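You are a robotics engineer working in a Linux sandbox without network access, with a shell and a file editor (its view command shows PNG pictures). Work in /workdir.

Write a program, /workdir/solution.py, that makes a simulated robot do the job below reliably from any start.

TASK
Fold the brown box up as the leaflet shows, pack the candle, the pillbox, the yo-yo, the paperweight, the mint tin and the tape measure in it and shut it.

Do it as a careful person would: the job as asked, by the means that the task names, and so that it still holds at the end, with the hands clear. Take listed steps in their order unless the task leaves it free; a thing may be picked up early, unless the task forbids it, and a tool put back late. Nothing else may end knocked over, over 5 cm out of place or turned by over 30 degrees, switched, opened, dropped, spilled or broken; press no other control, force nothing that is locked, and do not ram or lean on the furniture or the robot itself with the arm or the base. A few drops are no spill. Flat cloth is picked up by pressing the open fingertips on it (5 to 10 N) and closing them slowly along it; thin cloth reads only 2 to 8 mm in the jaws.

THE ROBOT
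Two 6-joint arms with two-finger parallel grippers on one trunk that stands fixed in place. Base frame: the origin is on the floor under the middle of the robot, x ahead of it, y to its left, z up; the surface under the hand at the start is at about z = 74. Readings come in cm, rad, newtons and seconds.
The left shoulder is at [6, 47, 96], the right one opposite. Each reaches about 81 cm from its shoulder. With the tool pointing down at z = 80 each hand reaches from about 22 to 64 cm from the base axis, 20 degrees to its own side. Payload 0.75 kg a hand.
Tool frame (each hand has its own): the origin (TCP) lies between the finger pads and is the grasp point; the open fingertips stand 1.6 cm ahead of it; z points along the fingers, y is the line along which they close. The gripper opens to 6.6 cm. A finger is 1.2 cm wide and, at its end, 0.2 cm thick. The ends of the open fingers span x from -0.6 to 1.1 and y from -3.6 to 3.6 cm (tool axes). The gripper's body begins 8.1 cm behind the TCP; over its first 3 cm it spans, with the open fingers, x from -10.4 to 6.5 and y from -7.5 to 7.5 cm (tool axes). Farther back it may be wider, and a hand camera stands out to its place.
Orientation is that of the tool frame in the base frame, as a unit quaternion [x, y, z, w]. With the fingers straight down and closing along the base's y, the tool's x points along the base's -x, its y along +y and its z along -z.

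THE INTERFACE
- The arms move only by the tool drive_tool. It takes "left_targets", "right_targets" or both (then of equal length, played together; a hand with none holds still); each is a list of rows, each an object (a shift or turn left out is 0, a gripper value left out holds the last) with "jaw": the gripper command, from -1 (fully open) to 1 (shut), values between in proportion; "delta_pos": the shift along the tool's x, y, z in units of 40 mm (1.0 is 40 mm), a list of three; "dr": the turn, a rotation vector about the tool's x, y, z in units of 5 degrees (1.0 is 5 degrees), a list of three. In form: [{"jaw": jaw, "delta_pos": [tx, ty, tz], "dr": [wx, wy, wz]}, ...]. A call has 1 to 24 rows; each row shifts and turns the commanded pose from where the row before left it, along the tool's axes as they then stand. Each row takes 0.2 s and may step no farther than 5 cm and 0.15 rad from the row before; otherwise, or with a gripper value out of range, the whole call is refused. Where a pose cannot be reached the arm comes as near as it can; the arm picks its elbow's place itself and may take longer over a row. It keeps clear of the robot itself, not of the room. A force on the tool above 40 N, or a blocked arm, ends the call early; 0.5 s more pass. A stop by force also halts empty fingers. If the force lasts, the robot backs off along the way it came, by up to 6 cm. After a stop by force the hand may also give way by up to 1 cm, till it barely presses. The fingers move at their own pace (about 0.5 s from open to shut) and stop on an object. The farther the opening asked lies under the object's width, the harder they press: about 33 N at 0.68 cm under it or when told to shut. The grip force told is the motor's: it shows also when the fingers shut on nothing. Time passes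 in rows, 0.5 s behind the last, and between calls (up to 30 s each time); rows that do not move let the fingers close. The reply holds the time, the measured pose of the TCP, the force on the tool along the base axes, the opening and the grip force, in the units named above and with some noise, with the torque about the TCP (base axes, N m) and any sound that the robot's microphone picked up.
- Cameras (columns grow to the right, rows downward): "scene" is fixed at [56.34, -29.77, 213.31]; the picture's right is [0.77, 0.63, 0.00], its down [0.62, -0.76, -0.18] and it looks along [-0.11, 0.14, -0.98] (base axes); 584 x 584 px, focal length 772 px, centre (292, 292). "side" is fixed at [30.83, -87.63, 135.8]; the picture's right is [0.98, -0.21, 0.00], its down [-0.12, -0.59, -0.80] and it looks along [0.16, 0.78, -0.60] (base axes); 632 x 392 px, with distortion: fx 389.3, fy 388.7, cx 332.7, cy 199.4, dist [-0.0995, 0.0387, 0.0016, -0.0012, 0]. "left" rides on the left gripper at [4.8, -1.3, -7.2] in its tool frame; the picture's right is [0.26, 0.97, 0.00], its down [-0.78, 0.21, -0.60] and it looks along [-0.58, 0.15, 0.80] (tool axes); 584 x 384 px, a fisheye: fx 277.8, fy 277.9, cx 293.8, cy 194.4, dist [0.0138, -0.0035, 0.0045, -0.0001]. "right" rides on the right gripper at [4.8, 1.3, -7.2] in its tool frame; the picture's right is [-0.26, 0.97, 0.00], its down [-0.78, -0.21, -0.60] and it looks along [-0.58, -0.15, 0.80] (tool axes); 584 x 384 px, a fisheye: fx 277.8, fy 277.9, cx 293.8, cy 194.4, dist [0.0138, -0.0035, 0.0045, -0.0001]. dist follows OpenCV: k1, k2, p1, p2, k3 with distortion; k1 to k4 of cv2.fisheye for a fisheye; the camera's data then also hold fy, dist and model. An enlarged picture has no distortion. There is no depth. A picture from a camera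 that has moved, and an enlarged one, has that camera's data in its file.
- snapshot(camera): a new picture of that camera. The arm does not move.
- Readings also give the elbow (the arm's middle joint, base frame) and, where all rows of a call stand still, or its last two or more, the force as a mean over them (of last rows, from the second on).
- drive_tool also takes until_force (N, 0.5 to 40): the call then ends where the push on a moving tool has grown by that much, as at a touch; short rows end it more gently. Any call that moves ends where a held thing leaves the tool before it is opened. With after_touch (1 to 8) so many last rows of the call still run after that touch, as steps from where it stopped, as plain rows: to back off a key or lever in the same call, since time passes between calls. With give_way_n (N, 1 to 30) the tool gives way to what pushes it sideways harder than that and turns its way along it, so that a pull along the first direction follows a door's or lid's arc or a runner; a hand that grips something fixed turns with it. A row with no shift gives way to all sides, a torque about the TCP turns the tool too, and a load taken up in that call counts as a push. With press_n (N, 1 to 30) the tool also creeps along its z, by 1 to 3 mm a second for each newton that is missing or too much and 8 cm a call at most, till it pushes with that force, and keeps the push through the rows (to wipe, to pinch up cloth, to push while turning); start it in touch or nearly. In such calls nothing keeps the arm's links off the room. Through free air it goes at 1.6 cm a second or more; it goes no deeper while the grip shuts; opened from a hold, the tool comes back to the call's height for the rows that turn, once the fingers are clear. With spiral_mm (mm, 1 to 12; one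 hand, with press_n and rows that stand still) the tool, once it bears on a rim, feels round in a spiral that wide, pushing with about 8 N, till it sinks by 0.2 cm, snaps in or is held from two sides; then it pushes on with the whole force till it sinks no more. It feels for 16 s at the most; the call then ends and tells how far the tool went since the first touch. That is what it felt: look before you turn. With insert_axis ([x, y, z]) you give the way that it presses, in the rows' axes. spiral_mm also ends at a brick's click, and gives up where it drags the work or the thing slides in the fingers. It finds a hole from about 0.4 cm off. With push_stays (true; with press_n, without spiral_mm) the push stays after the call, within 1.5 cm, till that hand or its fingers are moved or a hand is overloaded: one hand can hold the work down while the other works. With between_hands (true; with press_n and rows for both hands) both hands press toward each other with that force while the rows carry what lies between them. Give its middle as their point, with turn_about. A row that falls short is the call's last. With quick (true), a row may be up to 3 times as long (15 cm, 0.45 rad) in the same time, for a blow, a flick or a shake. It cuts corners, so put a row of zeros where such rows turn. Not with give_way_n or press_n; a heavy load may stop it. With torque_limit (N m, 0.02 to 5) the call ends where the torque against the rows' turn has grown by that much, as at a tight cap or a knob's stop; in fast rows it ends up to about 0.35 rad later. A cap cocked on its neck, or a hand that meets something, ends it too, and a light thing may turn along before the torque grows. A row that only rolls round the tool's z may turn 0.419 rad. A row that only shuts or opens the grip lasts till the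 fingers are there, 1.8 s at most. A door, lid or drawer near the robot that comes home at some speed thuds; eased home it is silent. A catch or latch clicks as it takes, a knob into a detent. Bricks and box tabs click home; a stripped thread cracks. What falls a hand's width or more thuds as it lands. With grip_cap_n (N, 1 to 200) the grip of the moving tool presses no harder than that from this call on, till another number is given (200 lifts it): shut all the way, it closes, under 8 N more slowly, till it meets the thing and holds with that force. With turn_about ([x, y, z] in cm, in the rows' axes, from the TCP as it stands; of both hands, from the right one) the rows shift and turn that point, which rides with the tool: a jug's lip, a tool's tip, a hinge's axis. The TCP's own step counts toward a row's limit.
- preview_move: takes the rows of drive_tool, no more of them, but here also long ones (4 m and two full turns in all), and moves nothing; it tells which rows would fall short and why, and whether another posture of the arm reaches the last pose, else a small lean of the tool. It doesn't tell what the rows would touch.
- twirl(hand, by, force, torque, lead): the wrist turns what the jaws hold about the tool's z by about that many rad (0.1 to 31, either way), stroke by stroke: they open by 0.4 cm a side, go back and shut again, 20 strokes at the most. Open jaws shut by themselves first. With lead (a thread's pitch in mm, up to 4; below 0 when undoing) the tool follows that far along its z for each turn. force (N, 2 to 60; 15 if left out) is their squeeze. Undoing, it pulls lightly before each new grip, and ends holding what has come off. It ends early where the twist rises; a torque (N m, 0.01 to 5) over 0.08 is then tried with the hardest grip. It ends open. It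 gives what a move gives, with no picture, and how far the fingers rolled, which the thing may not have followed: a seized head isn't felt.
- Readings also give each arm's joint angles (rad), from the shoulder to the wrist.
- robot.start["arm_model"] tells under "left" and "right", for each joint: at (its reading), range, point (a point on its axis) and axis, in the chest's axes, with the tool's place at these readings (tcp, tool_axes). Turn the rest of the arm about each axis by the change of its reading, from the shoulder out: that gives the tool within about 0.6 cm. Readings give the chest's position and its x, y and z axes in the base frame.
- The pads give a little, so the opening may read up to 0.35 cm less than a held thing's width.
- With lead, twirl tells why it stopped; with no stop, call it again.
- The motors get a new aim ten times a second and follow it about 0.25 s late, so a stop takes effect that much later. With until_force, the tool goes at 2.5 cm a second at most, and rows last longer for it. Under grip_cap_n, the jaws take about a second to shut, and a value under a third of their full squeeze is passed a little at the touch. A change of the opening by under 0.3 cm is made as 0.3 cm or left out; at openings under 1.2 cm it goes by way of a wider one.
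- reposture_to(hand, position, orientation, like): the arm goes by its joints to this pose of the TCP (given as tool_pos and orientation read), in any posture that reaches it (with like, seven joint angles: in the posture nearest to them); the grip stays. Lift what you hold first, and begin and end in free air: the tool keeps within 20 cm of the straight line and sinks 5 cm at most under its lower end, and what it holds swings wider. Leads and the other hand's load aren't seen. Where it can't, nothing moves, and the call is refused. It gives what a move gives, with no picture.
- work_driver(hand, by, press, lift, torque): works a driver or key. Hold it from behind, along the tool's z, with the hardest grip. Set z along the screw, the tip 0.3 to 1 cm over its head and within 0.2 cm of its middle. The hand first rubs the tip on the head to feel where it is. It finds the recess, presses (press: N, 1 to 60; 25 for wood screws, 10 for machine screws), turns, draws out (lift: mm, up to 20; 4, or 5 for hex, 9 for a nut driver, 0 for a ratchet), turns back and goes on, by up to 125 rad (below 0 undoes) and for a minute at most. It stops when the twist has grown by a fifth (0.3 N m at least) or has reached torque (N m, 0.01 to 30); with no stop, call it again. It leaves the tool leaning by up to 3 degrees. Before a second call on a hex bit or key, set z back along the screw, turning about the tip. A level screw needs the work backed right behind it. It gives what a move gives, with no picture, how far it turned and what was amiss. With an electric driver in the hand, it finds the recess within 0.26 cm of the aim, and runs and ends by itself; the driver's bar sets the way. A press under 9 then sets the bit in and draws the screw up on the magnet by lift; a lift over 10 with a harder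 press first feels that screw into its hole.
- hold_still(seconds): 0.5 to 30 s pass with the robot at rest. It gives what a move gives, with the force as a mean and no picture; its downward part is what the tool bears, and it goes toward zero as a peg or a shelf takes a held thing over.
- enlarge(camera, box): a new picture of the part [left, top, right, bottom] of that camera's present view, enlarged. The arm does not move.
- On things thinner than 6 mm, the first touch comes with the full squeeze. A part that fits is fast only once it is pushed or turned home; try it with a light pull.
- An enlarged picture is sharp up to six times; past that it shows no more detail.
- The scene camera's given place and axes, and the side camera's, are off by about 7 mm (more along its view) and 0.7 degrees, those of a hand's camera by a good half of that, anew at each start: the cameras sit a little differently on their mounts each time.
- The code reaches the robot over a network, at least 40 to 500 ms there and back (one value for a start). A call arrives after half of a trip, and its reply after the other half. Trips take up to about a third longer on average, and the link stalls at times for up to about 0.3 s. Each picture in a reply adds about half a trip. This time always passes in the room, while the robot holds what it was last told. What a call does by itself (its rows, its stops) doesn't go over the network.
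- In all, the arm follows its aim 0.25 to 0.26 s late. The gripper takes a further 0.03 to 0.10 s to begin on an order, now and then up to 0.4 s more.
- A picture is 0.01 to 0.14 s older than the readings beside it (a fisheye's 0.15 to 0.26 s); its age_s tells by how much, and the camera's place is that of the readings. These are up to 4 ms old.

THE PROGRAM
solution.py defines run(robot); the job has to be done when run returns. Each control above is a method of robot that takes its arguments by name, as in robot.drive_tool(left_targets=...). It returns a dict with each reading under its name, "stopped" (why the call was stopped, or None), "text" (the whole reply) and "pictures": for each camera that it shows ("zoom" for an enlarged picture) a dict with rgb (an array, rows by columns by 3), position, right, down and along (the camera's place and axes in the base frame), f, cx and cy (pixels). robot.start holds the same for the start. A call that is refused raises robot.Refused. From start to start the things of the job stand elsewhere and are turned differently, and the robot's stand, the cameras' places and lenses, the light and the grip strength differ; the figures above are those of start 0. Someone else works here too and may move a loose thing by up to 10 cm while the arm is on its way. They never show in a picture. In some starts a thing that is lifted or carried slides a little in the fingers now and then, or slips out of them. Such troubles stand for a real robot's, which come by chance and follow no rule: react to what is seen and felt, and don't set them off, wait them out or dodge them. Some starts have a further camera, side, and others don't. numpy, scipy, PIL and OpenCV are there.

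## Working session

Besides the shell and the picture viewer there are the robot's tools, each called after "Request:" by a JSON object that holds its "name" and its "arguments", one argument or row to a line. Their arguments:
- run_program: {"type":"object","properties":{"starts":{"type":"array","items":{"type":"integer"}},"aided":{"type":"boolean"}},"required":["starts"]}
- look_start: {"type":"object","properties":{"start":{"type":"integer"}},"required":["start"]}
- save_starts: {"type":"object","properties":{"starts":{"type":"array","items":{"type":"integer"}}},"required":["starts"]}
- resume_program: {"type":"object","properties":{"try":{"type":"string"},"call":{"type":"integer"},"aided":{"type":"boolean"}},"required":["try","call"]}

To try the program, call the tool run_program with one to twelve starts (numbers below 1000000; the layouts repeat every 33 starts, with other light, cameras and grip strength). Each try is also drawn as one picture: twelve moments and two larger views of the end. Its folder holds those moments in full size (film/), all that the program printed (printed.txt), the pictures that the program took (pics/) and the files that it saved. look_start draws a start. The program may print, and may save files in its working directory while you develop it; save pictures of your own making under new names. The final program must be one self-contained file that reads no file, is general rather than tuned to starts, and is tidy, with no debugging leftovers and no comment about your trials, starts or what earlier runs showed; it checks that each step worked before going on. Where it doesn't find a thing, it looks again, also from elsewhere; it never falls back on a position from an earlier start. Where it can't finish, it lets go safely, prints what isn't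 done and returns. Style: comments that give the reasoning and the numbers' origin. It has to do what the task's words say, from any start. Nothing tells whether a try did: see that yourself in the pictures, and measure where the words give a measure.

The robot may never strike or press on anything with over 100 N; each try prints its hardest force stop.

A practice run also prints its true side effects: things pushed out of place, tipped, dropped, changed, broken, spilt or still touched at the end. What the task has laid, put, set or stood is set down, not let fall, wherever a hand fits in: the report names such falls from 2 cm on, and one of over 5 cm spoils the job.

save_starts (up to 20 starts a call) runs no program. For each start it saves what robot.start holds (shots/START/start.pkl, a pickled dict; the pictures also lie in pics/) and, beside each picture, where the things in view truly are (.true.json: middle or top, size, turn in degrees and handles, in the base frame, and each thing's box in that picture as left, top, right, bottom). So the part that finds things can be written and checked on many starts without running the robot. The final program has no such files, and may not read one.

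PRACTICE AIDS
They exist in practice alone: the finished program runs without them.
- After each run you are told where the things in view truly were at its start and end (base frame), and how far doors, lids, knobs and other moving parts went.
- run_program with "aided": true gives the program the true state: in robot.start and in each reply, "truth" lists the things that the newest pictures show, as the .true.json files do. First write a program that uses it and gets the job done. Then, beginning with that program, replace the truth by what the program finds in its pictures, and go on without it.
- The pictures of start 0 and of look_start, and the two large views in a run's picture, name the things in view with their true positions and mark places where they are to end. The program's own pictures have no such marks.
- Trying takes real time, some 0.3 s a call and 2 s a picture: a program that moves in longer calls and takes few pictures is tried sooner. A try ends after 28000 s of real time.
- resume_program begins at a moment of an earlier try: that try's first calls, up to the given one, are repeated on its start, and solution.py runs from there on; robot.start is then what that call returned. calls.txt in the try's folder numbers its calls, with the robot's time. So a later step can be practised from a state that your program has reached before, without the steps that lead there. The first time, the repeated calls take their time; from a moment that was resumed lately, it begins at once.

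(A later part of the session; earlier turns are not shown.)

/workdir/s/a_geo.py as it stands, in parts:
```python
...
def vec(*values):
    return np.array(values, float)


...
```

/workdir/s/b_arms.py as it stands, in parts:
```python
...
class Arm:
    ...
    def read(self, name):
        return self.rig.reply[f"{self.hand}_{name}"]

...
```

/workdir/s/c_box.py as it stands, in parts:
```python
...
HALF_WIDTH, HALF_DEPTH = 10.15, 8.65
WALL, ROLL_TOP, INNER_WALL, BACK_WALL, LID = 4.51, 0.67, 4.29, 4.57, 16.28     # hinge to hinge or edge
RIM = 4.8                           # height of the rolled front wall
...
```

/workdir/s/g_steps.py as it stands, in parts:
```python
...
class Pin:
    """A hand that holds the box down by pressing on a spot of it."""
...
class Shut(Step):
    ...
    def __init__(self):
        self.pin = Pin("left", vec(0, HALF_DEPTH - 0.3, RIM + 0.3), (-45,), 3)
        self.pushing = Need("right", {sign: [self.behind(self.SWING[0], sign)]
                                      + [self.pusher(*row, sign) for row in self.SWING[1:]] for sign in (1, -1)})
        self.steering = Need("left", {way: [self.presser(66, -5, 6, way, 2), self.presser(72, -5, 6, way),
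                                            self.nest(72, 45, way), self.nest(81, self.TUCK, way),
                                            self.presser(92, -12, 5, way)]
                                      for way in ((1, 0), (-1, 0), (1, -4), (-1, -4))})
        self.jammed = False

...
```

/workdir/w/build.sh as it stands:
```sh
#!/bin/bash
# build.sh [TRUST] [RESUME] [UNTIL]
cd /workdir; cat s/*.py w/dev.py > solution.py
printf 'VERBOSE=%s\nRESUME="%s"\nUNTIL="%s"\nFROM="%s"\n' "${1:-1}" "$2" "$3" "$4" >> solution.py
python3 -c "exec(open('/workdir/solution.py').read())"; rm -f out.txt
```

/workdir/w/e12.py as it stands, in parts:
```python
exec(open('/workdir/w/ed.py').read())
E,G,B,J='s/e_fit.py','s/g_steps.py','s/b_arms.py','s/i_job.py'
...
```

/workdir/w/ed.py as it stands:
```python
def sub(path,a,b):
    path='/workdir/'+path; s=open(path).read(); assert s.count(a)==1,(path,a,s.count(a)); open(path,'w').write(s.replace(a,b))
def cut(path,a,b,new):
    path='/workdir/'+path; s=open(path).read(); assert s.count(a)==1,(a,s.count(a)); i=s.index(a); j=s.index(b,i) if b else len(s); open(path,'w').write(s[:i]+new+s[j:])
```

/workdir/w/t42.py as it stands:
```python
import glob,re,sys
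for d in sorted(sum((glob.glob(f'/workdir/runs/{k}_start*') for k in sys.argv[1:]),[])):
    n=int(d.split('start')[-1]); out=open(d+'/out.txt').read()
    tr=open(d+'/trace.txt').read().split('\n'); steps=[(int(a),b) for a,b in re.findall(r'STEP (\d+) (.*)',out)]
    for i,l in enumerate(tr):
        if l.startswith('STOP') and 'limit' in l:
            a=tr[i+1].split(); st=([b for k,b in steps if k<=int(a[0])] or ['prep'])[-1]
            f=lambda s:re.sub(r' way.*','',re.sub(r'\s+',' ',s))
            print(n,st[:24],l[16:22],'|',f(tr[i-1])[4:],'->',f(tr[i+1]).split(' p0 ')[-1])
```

```bash
cd /workdir; grep -n "ROLL_TOP\|^RIM\|HALF_DEPTH" s/c_box.py | head; grep -n "def hand_at" -A8 s/a_geo.py; sed -n '/^class RollFront/,/^class BackEars/p' s/g_steps.py | sed -n 55,140p; for d in runs/125_start2*; do echo $d; grep -E "Stopped|Giving" $d/out.txt | sort | uniq -c; done; python3 w/t42.py 125
```

```text
8:HALF_WIDTH, HALF_DEPTH = 10.15, 8.65
9:WALL, ROLL_TOP, INNER_WALL, BACK_WALL, LID = 4.51, 0.67, 4.29, 4.57, 16.28     # hinge to hinge or edge
10:RIM = 4.8                           # height of the rolled front wall
139:        return (abs(self.local(point)[:2]) < (HALF_WIDTH, HALF_DEPTH)).all()
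190:        pieces = np.c_[cos(slopes), sin(slopes)] * vec(WALL, ROLL_TOP, INNER_WALL)[:, None]
86:def hand_at(tips, along, across, opening=None):
87-    """The pose whose fingers point `along`, close along `across` and end either side of `tips`."""
88-    return Pose(tips - along * TIP, np.c_[np.cross(across, along), across, along], opening)
89-
90-
91-def straddle(tip, out, roll, width, sign, opening=None):
92-    """One fingertip on `tip`, the other `width` away in the direction `out` raised by `roll`.
93-
94-    `sign` picks between the two hand orientations that do this."""

    def needs(self, box):
        if box.has(ROLLED):
            return [self.need]
        return [self.holding, self.gathering if self.hangs_over(box) else self.need]

    def run(self, job):
        arm, pitch, x = job.left, job.way(self.needs(job.box)[-1]), -2.0
        if job.box.has(ROLLED):
            # A tab that stayed out is worked on from right above it.
            self.presses += 1
            x = 4.0 * (-1) ** self.presses
            job.hover(arm, self.pose(*self.LOW[0], pitch, x))
            arm.line(job.world(self.pose(*self.LOW[0], pitch, x)))
        else:
            job.rig.clicks = 0
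            self.roll(job, pitch)
        if self.squeeze(job, pitch, x) and job.rig.clicks < 2:
            self.seat(job, x * (self.presses > 0))

    def through(self, job, rows, pitch, push, x=-2.0):
        job.left.push = job.box.R @ vec(*push)
        job.left.line(*(job.world(self.pose(*row, pitch, x)) for row in rows), step=0.6)

    def roll(self, job, pitch):
        holder, arm = job.right, job.left
        side = self.hold(job.box.angles["near side"]).opened(3.5)
        job.hover(holder, side)
        holder.line(job.world(side))
        holder.settle(0.15, 2)
        holder.grip(0)
        holder.line(job.world(self.hold(90)), step=1)
        holder.settle(0.15, 2)
        holder.push = -4 * UP
        holder.stay()
        if self.hangs_over(job.box):
            self.gather(job, pitch)
        else:
            # Setting the side upright lets its ear press the strip down by up to 2 cm, so the fingertip goes in low.
            y, z = job.box.front_profile()[0][2]
            under = max(z - 2.5, THING_TOP + 0.1)
            start = self.pose(y + 1.8, under, 4, pitch)
            job.hover(arm, start, rise=4, glance=False)
            arm.line(job.world(start))
            arm.settle(0.2, 2)
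            self.through(job, [(y - 0.8, under, 4)] + self.OVER, pitch, (0, -1.5, 0))
            self.fold_down(job, self.DOWN[:2], pitch, (0, -1, -3))
            self.fold_down(job, self.DOWN[2:], pitch)
        # The jaws may start late. They get a move of their own, since a fingertip that goes low with them
        # still open passes the inner wall's edge, which then sticks on the pad.
        self.fold_down(job, self.IN, pitch)
        self.fold_down(job, self.LOW[:1], pitch)
        holder.unload()
        holder.grip(4)

    def gather(self, job, pitch):
        """Swing up a strip that hangs over the box with the outer finger, and roll the inner one onto it."""
        start = min(job.box.angles["front wall"], 60) - 12
        poses = [self.gatherer(k, -36, WIDE, pitch) for k in np.linspace(start, 95, 8)]
        job.hover(job.left, poses[0].shifted(1.5 * Y), glance=False)
        job.left.line(job.world(poses[0].shifted(1.5 * Y)))
        job.left.settle(0.2, 2)
        job.left.push = job.box.R @ vec(0, -3, 0)
        job.left.line(*map(job.world, poses), step=0.6)
        job.left.line(*(job.world(self.gatherer(95, roll, opening, pitch))
                        for roll, opening in ((-36, 4.4), (-20, 3.8), (0, 3.6))), step=0.6)

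    def fold_down(self, job, rows, pitch, push=(0, 0, -3)):
        self.through(job, rows, pitch, push)
        if job.left.pose().p[2] > job.left.goal.p[2] + 1.1:
            self.leave(job, pitch)
            raise Snag("the inner wall does not go down")

    def squeeze(self, job, pitch, x):
        """Returns whether the roll closed."""
        arm = job.left
        self.through(job, self.LOW, pitch, (0, 0, -3), x)
        for force in (8, 14):
            if arm.pose().p[2] > arm.goal.p[2] + 0.4:
                self.through(job, self.LOW[-1:], pitch, (0, 0, -force), x)
        self.through(job, self.SQUEEZE, pitch, (0, 0, 0), x)
        upright, closed = arm.goal, False
        for _ in range(5):
            # Rocking the hand lifts the inner wall off the floor a little, which frees the tabs.
            arm.line(upright.turned(turn(job.box.R @ X, -12), upright.tips), upright, step=0.8)
            closed = 2 * CARD < arm.grip(0) < self.THICK + 0.03
runs/125_start202
      2 Stopped (the force on the tool passed its limit at 40 N); looking again.
      1 Stopped (the force on the tool passed its limit at 46 N); looking again.
      1 Stopped (the grip on the tape measure is amiss); looking again.
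runs/125_start203
      1 Stopped (the grip on the tape measure is amiss); looking again.
runs/125_start204
      1 Stopped (the grip on the tape measure is amiss); looking again.
runs/125_start205
      1 Stopped (the grip on the tape measure is amiss); looking again.
runs/125_start206
      3 Stopped (the force on the tool passed its limit at 40 N); looking again.
      1 Stopped (the grip on the tape measure is amiss); looking again.
runs/125_start207
      1 Giving up: shutting the lid does not take. Not done: shutting the lid.
      7 Stopped (the fingertips found nothing to press on); looking again.
      1 Stopped (the paperweight is not where it was); looking again.
runs/125_start208
      1 Stopped (the force on the tool passed its limit at 40 N); looking again.
      1 Stopped (the grip on the tape measure is amiss); looking again.
      1 Stopped (the held thing left the tool); looking again.
runs/125_start209
      1 Stopped (the grip on the tape measure is amiss); looking again.
runs/125_start210
      1 Stopped (the force on the tool passed its limit at 40 N); looking again.
      3 Stopped (the right hand fell short); looking again.
runs/125_start211
      1 Stopped (the grip on the tape measure is amiss); looking again.
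runs/125_start212
      2 Stopped (the force on the tool passed its limit at 40 N); looking again.
      1 Stopped (the paperweight is not where it was); looking again.
runs/125_start213
202 folding the near side row 3  | 177 r 2 [-11.48 0. 1.75] e [-0.15 0.01 -0.13] F [-13. -10. 25.] p24 w0.0/5.0 f11.4 -> w0.0/3.18 f0.2
202 folding the near wing row 1  | 1009 r 2 [-10.95 -22.46 0.32] e [-0.1 -0.04 -0.15] F [ 5. 4. 31.] p33 w5.9/5.88 f0.1 -> w0.0/4.48 f3.2
202 folding the near wing row 3  | 1279 r 5 [ -7.28 -22.5 0.78] e [-0.1 -0.04 -0.13] F [-8. -1. 22.] p18 w1.0/0.84 f0.0 -> w0.4/0.7 f27.7
206 folding the near side row 5  | 223 r 5 [-9.55 -0.07 1.64] e [-0.07 0.01 -0.22] F [-13. -11. 24.] p26 w3.7/3.67 f0.1 -> w3.1/3.08 f0.1
206 folding the far side row 5  | 492 r 5 [ 8.67 -0. 1.07] e [ 0.24 -0.28 -0.17] F [ 5. 4. 23.] p31 w1.8/1.56 f0.1 -> w0.8/1.14 f12.5
206 folding the tuck row 3  | 1461 r 2 [ 0. -30.75 0.46] e [ 0.18 0.61 -0.06] F [-12. -5. 33.] p34 w0.0/0.81 f12.3 -> w0.0/1.39 f13.2
208 folding the near side row 5  | 453 r 5 [-8.67 0. 1.07] e [-0.91 0.26 -0.14] F [-17. -11. 22.] p20 w1.8/1.54 f0.0 -> w0.8/0.88 f13.7
210 folding the near wing row 5  | 990 r 5 [ -9.26 -22.5 1.53] e [-0. 0.13 -0.51] F [-15. -1. 30.] p41 w4.2/4.14 f0.1 -> w3.4/3.63 f1.2
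212 folding the near side row 2  | 359 r 2 [-11.67 0. 1.27] e [-0.63 0.09 -0.26] F [-12. -11. 29.] p36 w0.0/4.72 f15.0 -> w0.0/4.35 f0.1
212 folding the tuck row 3  | 1124 r 2 [ -0. -30.49 1.44] e [ 0.11 -0.65 -0.39] F [-8. -7. 30.] p41 w0.0/4.03 f12.4 -> w0.0/3.2 f10.3
```

```bash
cd /workdir; python3 - <<'E'
exec(open('/workdir/w/ed.py').read())
sub('s/g_steps.py', """        self.pin = Pin("left", vec(0, HALF_DEPTH - 0.3, RIM + 0.3), (-45,), 3)
""", """        # The slanting fingertips stand on their lower corners, 0.4 cm farther out: on the middle of the roll's top.
        self.pin = Pin("left", vec(0, HALF_DEPTH - ROLL_TOP / 2 - 0.4, RIM + 0.35), (-45,), 3)
""")
E
sed -n '/^class Pack/,$p' s/h_pack.py; grep -h -B3 -A4 "amiss" runs/125_start20[2345]/out.txt | cut -c1-150; grep -B4 -A3 "fell short" runs/125_start210/out.txt | cut -c1-260
```

```text
class Pack(Step):
    """Each try looks for the things anew and makes one move."""
    tries = 32
    SQUEEZE = 15        # several times what the heaviest thing needs, and harmless to the tin

    def __init__(self):
        self.waiting, self.loose = list(KINDS), True
        self.set_in, self.unseen = set(), []
        self.shunned = {kind.name: [] for kind in KINDS}
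        self.failures = {kind.name: 0 for kind in KINDS}
        stop = vec(-2, HALF_DEPTH + 6.5, 0)
        self.wants = [Need("right", {k: [grip_on(vec(*kind.cell, CARD), k, 0) for kind in KINDS] for k in (90, -90)}),
                      Need("right", {k: [grip_on(stop, k, 0)] for k in (0, 90, 180, 270)}),
                      Need("left", {(k, pitch): [grip_on(stop, k, pitch)]
                                    for k in (0, 45, 180, 225) for pitch in (-20, 0, 20)})]

    @property
    def name(self):
        return "packing the " + ", the ".join(kind.name for kind in self.waiting or KINDS)

    def done(self, job):
        return not self.waiting

    def will_do(self, job):
        return not self.loose

    def needs(self, box):
        return self.wants

    def run(self, job):
        things = job.find_things()
        inside = {name for name, thing in things.items() if job.box.holds(thing.foot) and not thing.tilt}
        # A thing that fell into the box is set down anew, wherever it landed.
        self.waiting = [kind for kind in KINDS if kind.name not in self.set_in & inside
                        or np.linalg.norm(things[kind.name].foot - cell_of(job.box, kind)) > 0.9]
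        self.loose = len(inside) < len(KINDS)
        # What is tipped goes first, and what has failed again and again goes last.
        for name in sorted((kind.name for kind in self.waiting if kind.name in things),
                           key=lambda k: (self.failures[k] // 3, not things[k].tilt)):
            thing, others = things[name], [thing for other, thing in things.items() if other != name]
            self.failures[name] += 1
            for thing in [thing] + [thing.crosswise()] * (thing.kind.period == 180 and not thing.tilt):
                transfer = Transfer(job, thing, others, self.shunned[name])
                poses = name in inside and transfer.way_out(0.3 if self.failures[name] > 1 else -0.2)
                if poses:
                    self.slide(job, *poses)
                    return
                move = transfer.plan()
                if move:
                    self.bring(job, thing, self.take(job, thing, move))
                    self.failures[name] = 0
                    return
        if self.waiting:
            raise Snag("no way is found to the things that are left")

    @staticmethod
    def slide(job, start, end):
        arm = job.right
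        job.travel(arm, start.shifted(5 * UP))
        job.glance()
        arm.line(start.shifted(0.8 * UP), step=1.5)
        arm.settle(0.15, 2)
        arm.line(start, step=0.5)
        arm.bear(17)
        arm.line(end, step=0.6)
        arm.settle(0.2, 2)
        arm.unload(rise=0.5)
        arm.line(end.shifted(5 * UP))

    def confirm(self, job, thing, move):
        """Returns the move, corrected by what the hand's camera sees from close by."""
        kind, spot = thing.kind, thing.foot[:2]
        view = TopView(job.hand_view(job.arms[move.hand])[0], spot - 7, spot + 7, thing.foot[2] + kind.height)
        seen = view.find([kind], np.linalg.norm(view.grid.xy - spot, axis=-1) < 1.2, lambda point: thing.foot[2])
        if seen:
            seen = seen[kind.name]
            twist = turn(UP, np.clip(turn_between(thing.heading, seen.heading, kind.period or 1), -10, 10))
            pick, raised = (k.turned(twist, thing.foot).shifted(seen.foot - thing.foot) for k in move[1:3])
            return move._replace(pick=pick, raised=raised)
        if not any(np.linalg.norm(thing.foot - foot) < 0.5 for foot in self.unseen):
            self.unseen.append(thing.foot)      # if the scene camera sees it there again, it is believed
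            raise Snag(f"the {kind.name} is not where it was")
        return move

    def take(self, job, thing, move):
        arm, kind = job.arms[move.hand], thing.kind
        job.travel(arm, move.pick.shifted(4.8 * UP))
        if not thing.tilt:
            move = self.confirm(job, thing, move)
        self.shunned[kind.name].append(np.degrees(np.arctan2(move.pick.R[1, 1], move.pick.R[0, 1])))
        top = thing.height() / 2 + PADS if thing.tilt else kind.height
        self.lower(arm, move.pick, top + 0.3, top - 1.3)
        miss = arm.grip(0, cap=self.SQUEEZE) - kind.width
        if not (abs(miss) < 0.9 if thing.tilt else -0.5 < miss < 0.25):
            raise Snag(f"the grip on the {kind.name} is amiss")
        self.shunned[kind.name].pop()
        self.set_in.discard(kind.name)
        return move

    @staticmethod
    def lower(arm, pose, clear, probe):
        """Go down from `clear` over the pose; at `probe` over it, a hand that met something has only touched it."""
        arm.line(pose.shifted(clear * UP), step=1.5)
        arm.settle(0.1, 2)
        arm.line(pose.shifted(probe * UP), step=0.8)
        if arm.pose().p[2] > arm.goal.p[2] + 0.45:
            raise Snag("something is in the way")
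        arm.line(pose, step=0.5)

    def bring(self, job, thing, move):
        arm, kind, over, put = job.arms[move.hand], thing.kind, move.over, move.put
        arm.loaded = True
        try:
            arm.line(move.raised, step=1.5)
            for _ in range(3):
                arm.line(over, step=2)
                before = job.box
                if not (move.packs and job.box_has_moved()):
                    break
                over, put = (job.world(before.own(k)) for k in (over, put))
            self.set_down(arm, thing, put)
        except Snag:
            if arm.read("width") > kind.width - 1:      # it is still held, and goes back to where it stood
                arm.line(arm.goal.shifted((over.p - arm.goal.p) * UP), move.raised, step=2)
                self.set_down(arm, thing, move.pick.opened(None))
            raise
        finally:
            arm.loaded = False
        if move.packs:
            self.set_in.add(kind.name)

    def set_down(self, arm, thing, pose):
        kind = thing.kind
        if thing.tilt:
            # It meets the table with an edge and turns flat between the pads, or else holds the hand up.
            for rise in np.arange(2.4, -0.1, -0.4):
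                arm.line(pose.shifted(rise * UP), step=1.2)
                if arm.pose().p[2] > arm.goal.p[2] + 0.6:
                    break
        else:
            self.lower(arm, pose.shifted(-0.1 * UP), 3.4, 1.0)
        if arm.read("width") < kind.width - 1:
            raise Snag(f"the {kind.name} has slipped")
        arm.loaded = False
        arm.grip(min(kind.width + 0.8, WIDE), cap=self.SQUEEZE)
        arm.line(pose.shifted(5 * UP), step=1.2)
  look 998 t1967 [ 34.9 -14.1] 5 
  things cand[-6.3 -3. ] pill[-6.9  3.1] yo-y[ 0.1 -4.1] pape[-0.8  3. ] mint[ 5.9 -3. ] tape
  move 999 tape measure left [53.  10.5] -> [34.   0.1] pitch 10 
Stopped (the grip on the tape measure is amiss); looking again.
  look 1014 t1996 [ 34.9 -14.1] 5 fbe92
  things cand[-6.3 -3. ] pill[-6.9  3.1] yo-y[ 0.1 -4.1] pape[-0.8  3. ] mint[ 5.9 -3. ] tape
  move 1017 tape measure left [53.  10.9] -> [30.2 -0.2] pitch 10 
     seen [-0.25 -0.25] w 4.87
--
  look 932 t1599 [ 37.1 -11.2] 5 
  things cand[-6.  -3.6] pill[-5.9  2.6] yo-y[-0.4 -3.9] pape[-0.4  2.9] mint[ 5.6 -3.1] tape
  move 933 tape measure left [53.2 14. ] -> [30.   4.2] pitch 0 
Stopped (the grip on the tape measure is amiss); looking again.
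  look 948 t1624 [ 37.1 -11.2] 5 
  things cand[-6.  -3.6] pill[-5.9  2.6] yo-y[-0.4 -3.9] pape[-0.5  2.9] mint[ 5.6 -3.1] tape
  move 952 tape measure left [53.3 14.1] -> [30.3  3.9] pitch 5 
     seen [-0.12  0.  ] w 4.8
--
  look 960 t1707 [ 38.8 -11.1] 7 
  things cand[-6.4 -2.8] pill[-6.2  3.5] yo-y[-0.6 -3.9] pape[-0.8  3. ] mint[ 5.3 -3.2] tape
  move 961 tape measure left [51.6 14.3] -> [30.   1.8] pitch 0 
Stopped (the grip on the tape measure is amiss); looking again.
  look 977 t1734 [ 38.8 -11.1] 7 
  things cand[-6.4 -2.8] pill[-6.2  3.5] yo-y[-0.6 -3.9] pape[-0.8  3. ] mint[ 5.3 -3.2] tape
  move 980 tape measure left [51.1 14.6] -> [32.2  4. ] pitch 0 
     seen [-0.12 -0.25] w 4.83
--
  look 1004 t1737 [ 37.1 -10.1] 9 
  things cand[-6.3 -3.2] pill[-6.7  3.1] yo-y[-0.3 -4. ] pape[-0.5  2.9] mint[ 5.7 -3.3] tape
  move 1005 tape measure left [52.8 16. ] -> [32.   4.2] pitch 0 
Stopped (the grip on the tape measure is amiss); looking again.
  look 1020 t1762 [ 37.1 -10.1] 9 
  things cand[-6.3 -3.2] pill[-6.7  3.1] yo-y[-0.3 -4. ] pape[-0.5  2.9] mint[ 5.7 -3.3] tape
  move 1023 tape measure left [52.8 16.3] -> [30.2  3.8] pitch 0 
     seen [-0.12  0.  ] w 4.82
STEP 465 folding the far wing
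   way r (-1, 10, 45) 1.1
    485 ['right hand out of reach, approached as far as the arm can: row 2 (row 2: joint 6 at its end (1 is at the shoulder); short by 0.7 cm and 0.052 rad)']
    486 ['right hand out of reach, approached as far as the arm can: row 1 (row 1: joint 6 at its end (1 is at the shoulder); short by 1.6 cm and 0.07 rad)']
Stopped (the right hand fell short); looking again.
  look 494 t809 [ 32.6 -13.7] 29 fw9
   way r (-1, 10) 0.8
    509 ['right hand out of reach, approached as far as the arm can: row 2 (row 2: joint 6 at its end (1 is at the shoulder); short by 0.6 cm and 0.035 rad)']
    510 ['right hand out of reach, approached as far as the arm can: row 1 (row 1: joint 6 at its end (1 is at the shoulder); short by 1.2 cm and 0.087 rad)']
Stopped (the right hand fell short); looking again.
  look 518 t842 [ 31.  -14.3] 26 fw20
   way r (-1, 18) 1.3
    532 ['right hand out of reach, approached as far as the arm can: row 3 (row 3: joint 6 at its end (1 is at the shoulder); short by 0.5 cm and 0.07 rad)']
    533 ['right hand out of reach, approached as far as the arm can: row 1 (row 1: joint 6 at its end (1 is at the shoulder); short by 2.1 cm and 0.087 rad)']
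Stopped (the right hand fell short); looking again.
  look 541 t872 [ 29.5 -15. ] 21 fw36
  carry to [ 32. -25.] 32.0
  look 554 t899 [ 31.9 -25. ] 32 fw40
```

```bash
cd /workdir; w/build.sh 1 "" "" ""
```

```text
(no output)
```

Request:
{"name": "run_program", "arguments": {
  "starts": [207,214,215,216,217,218,219,220,221,222,223,224]
}}

```text
start 207: the program ran to its end; ended at 2538 s after 1456 calls; force stops 1, the hardest at 40 N; side effects: none; picture: runs/126_start207/film.png
truly, at the start (base frame, cm): brown box middle [41.6, -8.2, 74.1], turned 150.0 degrees; candle middle [41.6, 26.7, 76.2], turned -88.0 degrees; brown box inside top [41.5, -8.3, 74.3], turned 150.0 degrees; pillbox middle [42.0, 17.7, 75.8], turned -88.0 degrees; yo-yo middle [50.6, 27.0, 76.2], turned -88.0 degrees; paperweight middle [51.0, 18.0, 75.9], turned -88.0 degrees; mint tin middle [59.6, 27.3, 75.7], turned -88.0 degrees; tape measure middle [59.7, 18.3, 75.7], turned -88.0 degrees; brown box right side middle [30.9, -1.9, 74.1], turned to 0.0 degrees (shut 90.0, open 0.0); brown box right back ear middle [25.4, -11.3, 74.1], turned to 0.0 degrees (shut 90.0, open 0.0); blue kit board middle [50.8, 22.5, 74.4], turned -88.0 degrees; brown box right front ear middle [36.6, 7.7, 74.1], turned to -0.0 degrees (shut 90.0, open 0.0); brown box back wall middle [36.0, -17.6, 74.1], turned to -0.0 degrees (shut 90.0, open 0.0); brown box right lid wing middle [20.8, -21.0, 74.1], turned to 0.0 degrees (shut 90.0, open 0.0); brown box front wall middle [47.1, 1.2, 74.1], turned to -0.0 degrees (shut 90.0, open 0.0); brown box wall top middle [48.4, 3.4, 74.1], turned to -0.0 degrees (shut 90.0, open 0.0)
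truly, at the end (base frame, cm): brown box middle [38.6, -10.9, 74.1], turned -173.0 degrees; candle middle [32.8, -14.7, 75.6], turned -38.0 degrees; brown box inside top [38.7, -11.1, 74.3], turned -173.0 degrees; pillbox middle [32.0, -8.6, 75.2], turned -80.0 degrees; yo-yo middle [39.0, -14.6, 75.6], turned -80.0 degrees; paperweight middle [37.6, -7.8, 75.3], turned -112.0 degrees; mint tin middle [44.9, -13.6, 75.1], turned -84.0 degrees; tape measure middle [43.6, -7.1, 75.2], turned -128.0 degrees; brown box right back ear middle [32.2, -20.1, 76.4], turned to 90.2 degrees (shut 90.0, open 0.0); brown box back wall middle [39.7, -19.6, 76.4], turned to 87.1 degrees (shut 90.0, open 0.0); brown box lid middle [38.7, -11.6, 78.9], turned to 91.1 degrees (shut 90.0, open 0.0); brown box left back ear middle [47.3, -18.2, 76.4], turned to 90.0 degrees (shut 90.0, open 0.0); brown box right lid wing middle [29.2, -12.5, 77.2], turned to 95.6 degrees (shut 90.0, open 0.0); brown box right side middle [28.6, -12.2, 76.4], turned to 90.7 degrees (shut 90.0, open 0.0); blue kit board middle [50.8, 22.5, 74.4], turned -88.0 degrees; brown box left lid wing middle [48.1, -10.1, 77.2], turned to 95.4 degrees (shut 90.0, open 0.0)
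truly, parts that move: brown box right side turns from 90 (shut) to 0 (open) degrees: 0 at the start, 0 to 146.7 on the way, 90.7 at the end; brown box right back ear turns from 90 (shut) to 0 (open) degrees: 0 at the start, -28.1 to 172 on the way, 90.2 at the end; brown box right front ear turns from 90 (shut) to 0 (open) degrees: -0 at the start, -28.1 to 127.7 on the way, 89.6 at the end; brown box back wall turns from 90 (shut) to 0 (open) degrees: -0 at the start, -0.8 to 90.7 on the way, 87.1 at the end; brown box right lid wing turns from 90 (shut) to 0 (open) degrees: 0 at the start, 0 to 170.8 on the way, 95.6 at the end; brown box front wall turns from 90 (shut) to 0 (open) degrees: -0 at the start, -0.6 to 90.7 on the way, 89.4 at the end; brown box wall top turns from 90 (shut) to 0 (open) degrees: -0 at the start, -0 to 98.6 on the way, 81 at the end; brown box left lid wing turns from 90 (shut) to 0 (open) degrees: 0 at the start, 0 to 171.7 on the way, 95.4 at the end

start 214: the program ran to its end; ended at 2206 s after 1119 calls; force stops 1, the hardest at 48 N; side effects: none; picture: runs/126_start214/film.png
truly, at the start (base frame, cm): brown box middle [41.4, -8.8, 74.1], turned 164.0 degrees; candle middle [57.8, 14.8, 76.2], turned 83.0 degrees; brown box inside top [41.4, -8.9, 74.3], turned 164.0 degrees; pillbox middle [59.0, 23.7, 75.8], turned 83.0 degrees; yo-yo middle [48.9, 16.0, 76.2], turned 83.0 degrees; paperweight middle [50.1, 24.9, 75.9], turned 83.0 degrees; mint tin middle [40.0, 17.1, 75.7], turned 83.0 degrees; tape measure middle [41.4, 26.0, 75.7], turned 83.0 degrees; brown box right side middle [29.5, -5.4, 74.1], turned to 0.0 degrees (shut 90.0, open 0.0); blue kit board middle [49.5, 20.4, 74.4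], turned 83.0 degrees; brown box right front ear middle [32.5, 5.3, 74.1], turned to -0.0 degrees (shut 90.0, open 0.0); brown box front wall middle [44.4, 1.8, 74.1], turned to -0.0 degrees (shut 90.0, open 0.0); brown box right back ear middle [26.6, -15.9, 74.1], turned to 0.0 degrees (shut 90.0, open 0.0); brown box back wall middle [38.5, -19.3, 74.1], turned to -0.0 degrees (shut 90.0, open 0.0); brown box wall top middle [45.1, 4.3, 74.1], turned to -0.0 degrees (shut 90.0, open 0.0); brown box inner wall middle [45.7, 6.7, 74.1], turned to 0.0 degrees (shut 90.0, open 0.0)
truly, at the end (base frame, cm): brown box middle [39.1, -12.1, 74.1], turned -176.0 degrees; candle middle [33.7, -15.6, 75.6], turned 42.0 degrees; brown box inside top [39.1, -12.3, 74.3], turned -176.0 degrees; yo-yo middle [39.5, -16.0, 75.6], turned 86.0 degrees; mint tin middle [45.1, -14.7, 75.1], turned 93.0 degrees; tape measure middle [44.8, -8.9, 75.2], turned 85.0 degrees; brown box right back ear middle [32.1, -21.0, 76.4], turned to 89.5 degrees (shut 90.0, open 0.0); brown box back wall middle [39.7, -20.9, 76.4], turned to 87.8 degrees (shut 90.0, open 0.0); brown box left back ear middle [47.3, -19.9, 76.4], turned to 90.0 degrees (shut 90.0, open 0.0); brown box lid middle [39.1, -12.8, 78.3], turned to 94.5 degrees (shut 90.0, open 0.0); brown box right lid wing middle [29.6, -13.3, 76.6], turned to 93.9 degrees (shut 90.0, open 0.0); brown box right side middle [29.0, -12.9, 76.4], turned to 90.9 degrees (shut 90.0, open 0.0); blue kit board middle [49.5, 20.4, 74.4], turned 83.0 degrees; brown box left lid wing middle [48.7, -11.9, 76.6], turned to 94.0 degrees (shut 90.0, open 0.0); brown box left side middle [49.2, -11.4, 76.4], turned to 89.6 degrees (shut 90.0, open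 0.0); brown box wall top middle [38.5, -3.8, 78.7], turned to 82.2 degrees (shut 90.0, open 0.0)
truly, parts that move: brown box right side turns from 90 (shut) to 0 (open) degrees: 0 at the start, 0 to 145.4 on the way, 90.9 at the end; brown box right front ear turns from 90 (shut) to 0 (open) degrees: -0 at the start, -25 to 128.2 on the way, 89.6 at the end; brown box front wall turns from 90 (shut) to 0 (open) degrees: -0 at the start, -0.4 to 90.7 on the way, 89.4 at the end; brown box right back ear turns from 90 (shut) to 0 (open) degrees: 0 at the start, -25 to 172 on the way, 89.5 at the end; brown box back wall turns from 90 (shut) to 0 (open) degrees: -0 at the start, -1 to 90.7 on the way, 87.8 at the end; brown box wall top turns from 90 (shut) to 0 (open) degrees: -0 at the start, -0 to 98.5 on the way, 82.2 at the end; brown box inner wall turns from 90 (shut) to 0 (open) degrees: 0 at the start, 0 to 106.4 on the way, 96.8 at the end; brown box left lid wing turns from 90 (shut) to 0 (open) degrees: 0 at the start, 0 to 172 on the way, 94 at the end

start 215: the program ran to its end; ended at 2044 s after 1097 calls; force stops 1, the hardest at 40 N; side effects: none; picture: runs/126_start215/film.png
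truly, at the start (base frame, cm): brown box middle [44.5, -6.3, 74.1], turned 171.0 degrees; candle middle [41.1, 40.5, 76.2], turned 176.0 degrees; brown box inside top [44.4, -6.5, 74.3], turned 171.0 degrees; pillbox middle [32.1, 41.1, 75.8], turned 176.0 degrees; yo-yo middle [40.5, 31.5, 76.2], turned 176.0 degrees; paperweight middle [31.6, 32.1, 75.9], turned 176.0 degrees; mint tin middle [40.0, 22.5, 75.7], turned 176.0 degrees; tape measure middle [31.0, 23.4, 75.7], turned 176.0 degrees; brown box right front ear middle [33.9, 6.6, 74.1], turned to -0.0 degrees (shut 90.0, open 0.0); brown box right side middle [32.2, -4.5, 74.1], turned to 0.0 degrees (shut 90.0, open 0.0); brown box front wall middle [46.1, 4.5, 74.1], turned to -0.0 degrees (shut 90.0, open 0.0); brown box wall top middle [46.5, 7.0, 74.1], turned to -0.0 degrees (shut 90.0, open 0.0); brown box right back ear middle [30.6, -15.2, 74.1], turned to 0.0 degrees (shut 90.0, open 0.0); brown box inner wall middle [46.9, 9.5, 74.1], turned to 0.0 degrees (shut 90.0, open 0.0); blue kit board middle [36.0, 31.8, 74.4], turned 176.0 degrees; brown box back wall middle [42.8, -17.2, 74.1], turned to -0.0 degrees (shut 90.0, open 0.0)
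truly, at the end (base frame, cm): brown box middle [38.2, -10.8, 74.1], turned -173.0 degrees; candle middle [32.5, -14.6, 75.6], turned -132.0 degrees; brown box inside top [38.3, -11.0, 74.3], turned -173.0 degrees; pillbox middle [31.7, -8.5, 75.2], turned -178.0 degrees; yo-yo middle [38.3, -14.7, 75.6], turned 123.0 degrees; paperweight middle [36.8, -8.3, 75.3], turned -113.0 degrees; mint tin middle [44.4, -13.3, 75.1], turned 96.0 degrees; tape measure middle [42.6, -7.0, 75.2], turned -147.0 degrees; brown box right back ear middle [31.7, -20.0, 76.4], turned to 89.4 degrees (shut 90.0, open 0.0); brown box back wall middle [39.3, -19.5, 76.4], turned to 87.3 degrees (shut 90.0, open 0.0); blue kit board middle [36.0, 31.8, 74.4], turned 176.0 degrees; brown box left back ear middle [46.8, -18.2, 76.4], turned to 89.6 degrees (shut 90.0, open 0.0); brown box lid middle [38.3, -11.5, 78.6], turned to 93.3 degrees (shut 90.0, open 0.0); brown box right lid wing middle [28.9, -12.3, 76.8], turned to 97.3 degrees (shut 90.0, open 0.0); brown box right side middle [28.2, -12.0, 76.4], turned to 89.7 degrees (shut 90.0, open 0.0); brown box left lid wing middle [47.8, -10.1, 76.8], turned to 95.2 degrees (shut 90.0, open 0.0)
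truly, parts that move: brown box right front ear turns from 90 (shut) to 0 (open) degrees: -0 at the start, -28.5 to 132.7 on the way, 89.6 at the end; brown box right side turns from 90 (shut) to 0 (open) degrees: 0 at the start, 0 to 147.1 on the way, 89.7 at the end; brown box front wall turns from 90 (shut) to 0 (open) degrees: -0 at the start, -0.1 to 90.7 on the way, 89.4 at the end; brown box wall top turns from 90 (shut) to 0 (open) degrees: -0 at the start, -0 to 98.5 on the way, 81.2 at the end; brown box right back ear turns from 90 (shut) to 0 (open) degrees: 0 at the start, -28.5 to 172 on the way, 89.4 at the end; brown box inner wall turns from 90 (shut) to 0 (open) degrees: 0 at the start, -1 to 109.1 on the way, 97.8 at the end; brown box back wall turns from 90 (shut) to 0 (open) degrees: -0 at the start, -0.6 to 90.7 on the way, 87.3 at the end; brown box lid turns from 90 (shut) to 0 (open) degrees: 0 at the start, -0.7 to 93.7 on the way, 93.3 at the end

start 216: the program ran to its end; ended at 1651 s after 933 calls; force stops 1, the hardest at 40 N; side effects: none; picture: runs/126_start216/film.png
truly, at the start (base frame, cm): brown box middle [47.3, -24.5, 74.1], turned -165.0 degrees; candle middle [39.4, 13.2, 76.2], turned -88.0 degrees; brown box inside top [47.3, -24.7, 74.3], turned -165.0 degrees; pillbox middle [39.7, 4.2, 75.8], turned -88.0 degrees; yo-yo middle [48.4, 13.5, 76.2], turned -88.0 degrees; paperweight middle [48.7, 4.5, 75.9], turned -88.0 degrees; mint tin middle [57.4, 13.8, 75.7], turned -88.0 degrees; tape measure middle [57.5, 4.8, 75.7], turned -88.0 degrees; brown box right front ear middle [32.4, -17.1, 74.1], turned to -0.0 degrees (shut 90.0, open 0.0); brown box wall top middle [43.7, -11.5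, 74.1], turned to -0.0 degrees (shut 90.0, open 0.0); brown box front wall middle [44.4, -14.0, 74.1], turned to -0.0 degrees (shut 90.0, open 0.0); brown box inner wall middle [43.0, -9.1, 74.1], turned to 0.0 degrees (shut 90.0, open 0.0); brown box right side middle [35.3, -27.8, 74.1], turned to 0.0 degrees (shut 90.0, open 0.0); blue kit board middle [48.6, 9.0, 74.4], turned -88.0 degrees; brown box right back ear middle [38.2, -38.3, 74.1], turned to 0.0 degrees (shut 90.0, open 0.0); brown box left front ear middle [56.3, -10.4, 74.1], turned to -0.0 degrees (shut 90.0, open 0.0)
truly, at the end (base frame, cm): brown box middle [40.7, -11.5, 74.1], turned -173.0 degrees; candle middle [35.1, -15.4, 75.6], turned -82.0 degrees; brown box inside top [40.7, -11.6, 74.3], turned -173.0 degrees; pillbox middle [34.3, -9.0, 75.2], turned -96.0 degrees; yo-yo middle [40.9, -15.3, 75.6], turned -142.0 degrees; paperweight middle [39.6, -8.7, 75.3], turned -111.0 degrees; mint tin middle [46.9, -14.2, 75.1], turned -82.0 degrees; tape measure middle [45.7, -8.2, 75.2], turned -127.0 degrees; brown box right back ear middle [34.2, -20.6, 76.4], turned to 89.4 degrees (shut 90.0, open 0.0); brown box back wall middle [41.7, -20.2, 76.4], turned to 87.3 degrees (shut 90.0, open 0.0); brown box right lid wing middle [31.3, -13.0, 76.7], turned to 95.3 degrees (shut 90.0, open 0.0); brown box lid middle [40.8, -12.2, 78.4], turned to 94.4 degrees (shut 90.0, open 0.0); brown box right side middle [30.7, -12.6, 76.4], turned to 90.9 degrees (shut 90.0, open 0.0); brown box left back ear middle [49.2, -18.9, 76.4], turned to 89.4 degrees (shut 90.0, open 0.0); brown box left lid wing middle [50.4, -10.8, 76.7], turned to 88.9 degrees (shut 90.0, open 0.0); blue kit board middle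 [48.6, 9.0, 74.4], turned -88.0 degrees
truly, parts that move: brown box right front ear turns from 90 (shut) to 0 (open) degrees: -0 at the start, -28 to 127.8 on the way, 89.6 at the end; brown box wall top turns from 90 (shut) to 0 (open) degrees: -0 at the start, -0 to 98.6 on the way, 94.8 at the end; brown box front wall turns from 90 (shut) to 0 (open) degrees: -0 at the start, -0.3 to 90.7 on the way, 89.4 at the end; brown box inner wall turns from 90 (shut) to 0 (open) degrees: 0 at the start, -0.6 to 108.6 on the way, 84.2 at the end; brown box right side turns from 90 (shut) to 0 (open) degrees: 0 at the start, 0 to 146.9 on the way, 90.9 at the end; brown box right back ear turns from 90 (shut) to 0 (open) degrees: 0 at the start, -27.9 to 172 on the way, 89.4 at the end; brown box left front ear turns from 90 (shut) to 0 (open) degrees: -0 at the start, -43.1 to 124.5 on the way, 89.6 at the end; brown box right lid wing turns from 90 (shut) to 0 (open) degrees: 0 at the start, 0 to 172 on the way, 95.3 at the end

start 217: the program ran to its end; ended at 2043 s after 1106 calls; force stops 2, the hardest at 40 N; side effects: none; picture: runs/126_start217/film.png
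truly, at the start (base frame, cm): brown box middle [43.5, -23.3, 74.1], turned -172.0 degrees; candle middle [46.6, 24.4, 76.2], turned 172.0 degrees; brown box inside top [43.6, -23.5, 74.3], turned -172.0 degrees; pillbox middle [37.6, 25.6, 75.8], turned 172.0 degrees; yo-yo middle [45.4, 15.5, 76.2], turned 172.0 degrees; paperweight middle [36.4, 16.7, 75.9], turned 172.0 degrees; mint tin middle [44.2, 6.6, 75.7], turned 172.0 degrees; tape measure middle [35.3, 8.0, 75.7], turned 172.0 degrees; brown box front wall middle [42.0, -12.5, 74.1], turned to -0.0 degrees (shut 90.0, open 0.0); blue kit board middle [40.9, 16.1, 74.4], turned 172.0 degrees; brown box wall top middle [41.6, -10.0, 74.1], turned to -0.0 degrees (shut 90.0, open 0.0); brown box right front ear middle [29.7, -14.0, 74.1], turned to -0.0 degrees (shut 90.0, open 0.0); brown box inner wall middle [41.3, -7.5, 74.1], turned to 0.0 degrees (shut 90.0, open 0.0); brown box right side middle [31.3, -25.1, 74.1], turned to 0.0 degrees (shut 90.0, open 0.0); brown box left front ear middle [54.2, -10.5, 74.1], turned to -0.0 degrees (shut 90.0, open 0.0); brown box left side middle [55.8, -21.6, 74.1], turned to 0.0 degrees (shut 90.0, open 0.0)
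truly, at the end (base frame, cm): brown box middle [40.8, -9.8, 74.1], turned -174.0 degrees; candle middle [34.9, -13.8, 75.6], turned 120.0 degrees; brown box inside top [40.8, -10.0, 74.3], turned -174.0 degrees; pillbox middle [33.8, -7.7, 75.2], turned -150.0 degrees; yo-yo middle [40.6, -14.0, 75.6], turned 149.0 degrees; paperweight middle [39.6, -7.2, 75.3], turned 126.0 degrees; mint tin middle [46.9, -12.8, 75.1], turned 96.0 degrees; tape measure middle [45.7, -6.5, 75.2], turned 120.0 degrees; blue kit board middle [41.1, 16.5, 74.4], turned 174.0 degrees; brown box right back ear middle [34.1, -18.9, 76.4], turned to 89.4 degrees (shut 90.0, open 0.0); brown box back wall middle [41.7, -18.5, 76.4], turned to 87.4 degrees (shut 90.0, open 0.0); brown box left back ear middle [49.2, -17.3, 76.4], turned to 89.4 degrees (shut 90.0, open 0.0); brown box wall top middle [39.8, -1.5, 78.6], turned to 94.2 degrees (shut 90.0, open 0.0); brown box right front ear middle [32.6, -2.3, 76.4], turned to 89.6 degrees (shut 90.0, open 0.0); brown box front wall middle [39.8, -1.2, 76.4], turned to 89.4 degrees (shut 90.0, open 0.0); brown box lid middle [40.8, -10.5, 78.3], turned to 94.9 degrees (shut 90.0, open 0.0)
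truly, parts that move: brown box front wall turns from 90 (shut) to 0 (open) degrees: -0 at the start, -0.1 to 94.8 on the way, 89.4 at the end; brown box wall top turns from 90 (shut) to 0 (open) degrees: -0 at the start, -0 to 98.5 on the way, 94.2 at the end; brown box right front ear turns from 90 (shut) to 0 (open) degrees: -0 at the start, -55.7 to 129.5 on the way, 89.6 at the end; brown box inner wall turns from 90 (shut) to 0 (open) degrees: 0 at the start, -1.1 to 108.7 on the way, 84.9 at the end; brown box right side turns from 90 (shut) to 0 (open) degrees: 0 at the start, 0 to 153.5 on the way, 89.7 at the end; brown box left front ear turns from 90 (shut) to 0 (open) degrees: -0 at the start, -16.2 to 124.4 on the way, 89.6 at the end; brown box left side turns from 90 (shut) to 0 (open) degrees: 0 at the start, 0 to 143.9 on the way, 89.9 at the end; brown box lid flap turns from 90 (shut) to 0 (open) degrees: 0 at the start, 0 to 134.1 on the way, 84.7 at the end

start 218: the program ran to its end; ended at 2238 s after 1102 calls; force stops 0; side effects: none; picture: runs/126_start218/film.png
truly, at the start (base frame, cm): brown box middle [43.4, -0.8, 74.1], turned 178.0 degrees; candle middle [34.0, 31.9, 76.2], turned -88.0 degrees; brown box inside top [43.4, -1.0, 74.3], turned 178.0 degrees; pillbox middle [34.3, 22.9, 75.8], turned -88.0 degrees; yo-yo middle [42.9, 32.3, 76.2], turned -88.0 degrees; paperweight middle [43.3, 23.3, 75.9], turned -88.0 degrees; mint tin middle [51.9, 32.7, 75.7], turned -88.0 degrees; tape measure middle [52.1, 23.7, 75.7], turned -88.0 degrees; brown box right side middle [31.0, -0.4, 74.1], turned to 0.0 degrees (shut 90.0, open 0.0); brown box right front ear middle [31.4, 10.7, 74.1], turned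 to -0.0 degrees (shut 90.0, open 0.0); brown box right back ear middle [30.7, -11.3, 74.1], turned to 0.0 degrees (shut 90.0, open 0.0); blue kit board middle [43.1, 27.8, 74.4], turned -88.0 degrees; brown box front wall middle [43.8, 10.1, 74.1], turned to -0.0 degrees (shut 90.0, open 0.0); brown box wall top middle [43.8, 12.7, 74.1], turned to -0.0 degrees (shut 90.0, open 0.0); brown box back wall middle [43.1, -11.7, 74.1], turned to -0.0 degrees (shut 90.0, open 0.0); brown box inner wall middle [43.9, 15.2, 74.1], turned to 0.0 degrees (shut 90.0, open 0.0)
truly, at the end (base frame, cm): brown box middle [37.8, -10.0, 74.1], turned -173.0 degrees; candle middle [32.5, -13.5, 75.6], turned -93.0 degrees; brown box inside top [37.8, -10.2, 74.3], turned -173.0 degrees; pillbox middle [31.2, -7.2, 75.2], turned 2.0 degrees; yo-yo middle [38.2, -13.6, 75.6], turned -79.0 degrees; paperweight middle [36.4, -6.6, 75.3], turned -113.0 degrees; mint tin middle [43.4, -12.3, 75.1], turned -83.0 degrees; tape measure middle [43.0, -6.0, 75.2], turned -81.0 degrees; brown box right back ear middle [31.3, -19.3, 76.4], turned to 89.4 degrees (shut 90.0, open 0.0); brown box back wall middle [38.9, -18.7, 76.4], turned to 87.3 degrees (shut 90.0, open 0.0); blue kit board middle [43.1, 27.8, 74.4], turned -88.0 degrees; brown box left back ear middle [46.4, -17.3, 76.4], turned to 89.4 degrees (shut 90.0, open 0.0); brown box lid middle [37.9, -10.7, 78.4], turned to 94.4 degrees (shut 90.0, open 0.0); brown box right lid wing middle [28.3, -11.7, 76.7], turned to 93.8 degrees (shut 90.0, open 0.0); brown box right side middle [27.7, -11.3, 76.4], turned to 90.0 degrees (shut 90.0, open 0.0); brown box left lid wing middle [47.3, -9.3, 76.7], turned to 95.9 degrees (shut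 90.0, open 0.0)
truly, parts that move: brown box right side turns from 90 (shut) to 0 (open) degrees: 0 at the start, 0 to 146.9 on the way, 90 at the end; brown box right front ear turns from 90 (shut) to 0 (open) degrees: -0 at the start, -28.3 to 127 on the way, 89.6 at the end; brown box right back ear turns from 90 (shut) to 0 (open) degrees: 0 at the start, -28.3 to 172 on the way, 89.4 at the end; brown box front wall turns from 90 (shut) to 0 (open) degrees: -0 at the start, -0.1 to 90.7 on the way, 89.4 at the end; brown box wall top turns from 90 (shut) to 0 (open) degrees: -0 at the start, -0 to 98.5 on the way, 80.7 at the end; brown box back wall turns from 90 (shut) to 0 (open) degrees: -0 at the start, -0.8 to 90.8 on the way, 87.3 at the end; brown box inner wall turns from 90 (shut) to 0 (open) degrees: 0 at the start, 0 to 106.3 on the way, 98.3 at the end; brown box right lid wing turns from 90 (shut) to 0 (open) degrees: 0 at the start, 0 to 163.9 on the way, 93.8 at the end

start 219: the program ran to its end; ended at 2062 s after 1079 calls; force stops 0; side effects: none; picture: runs/126_start219/film.png
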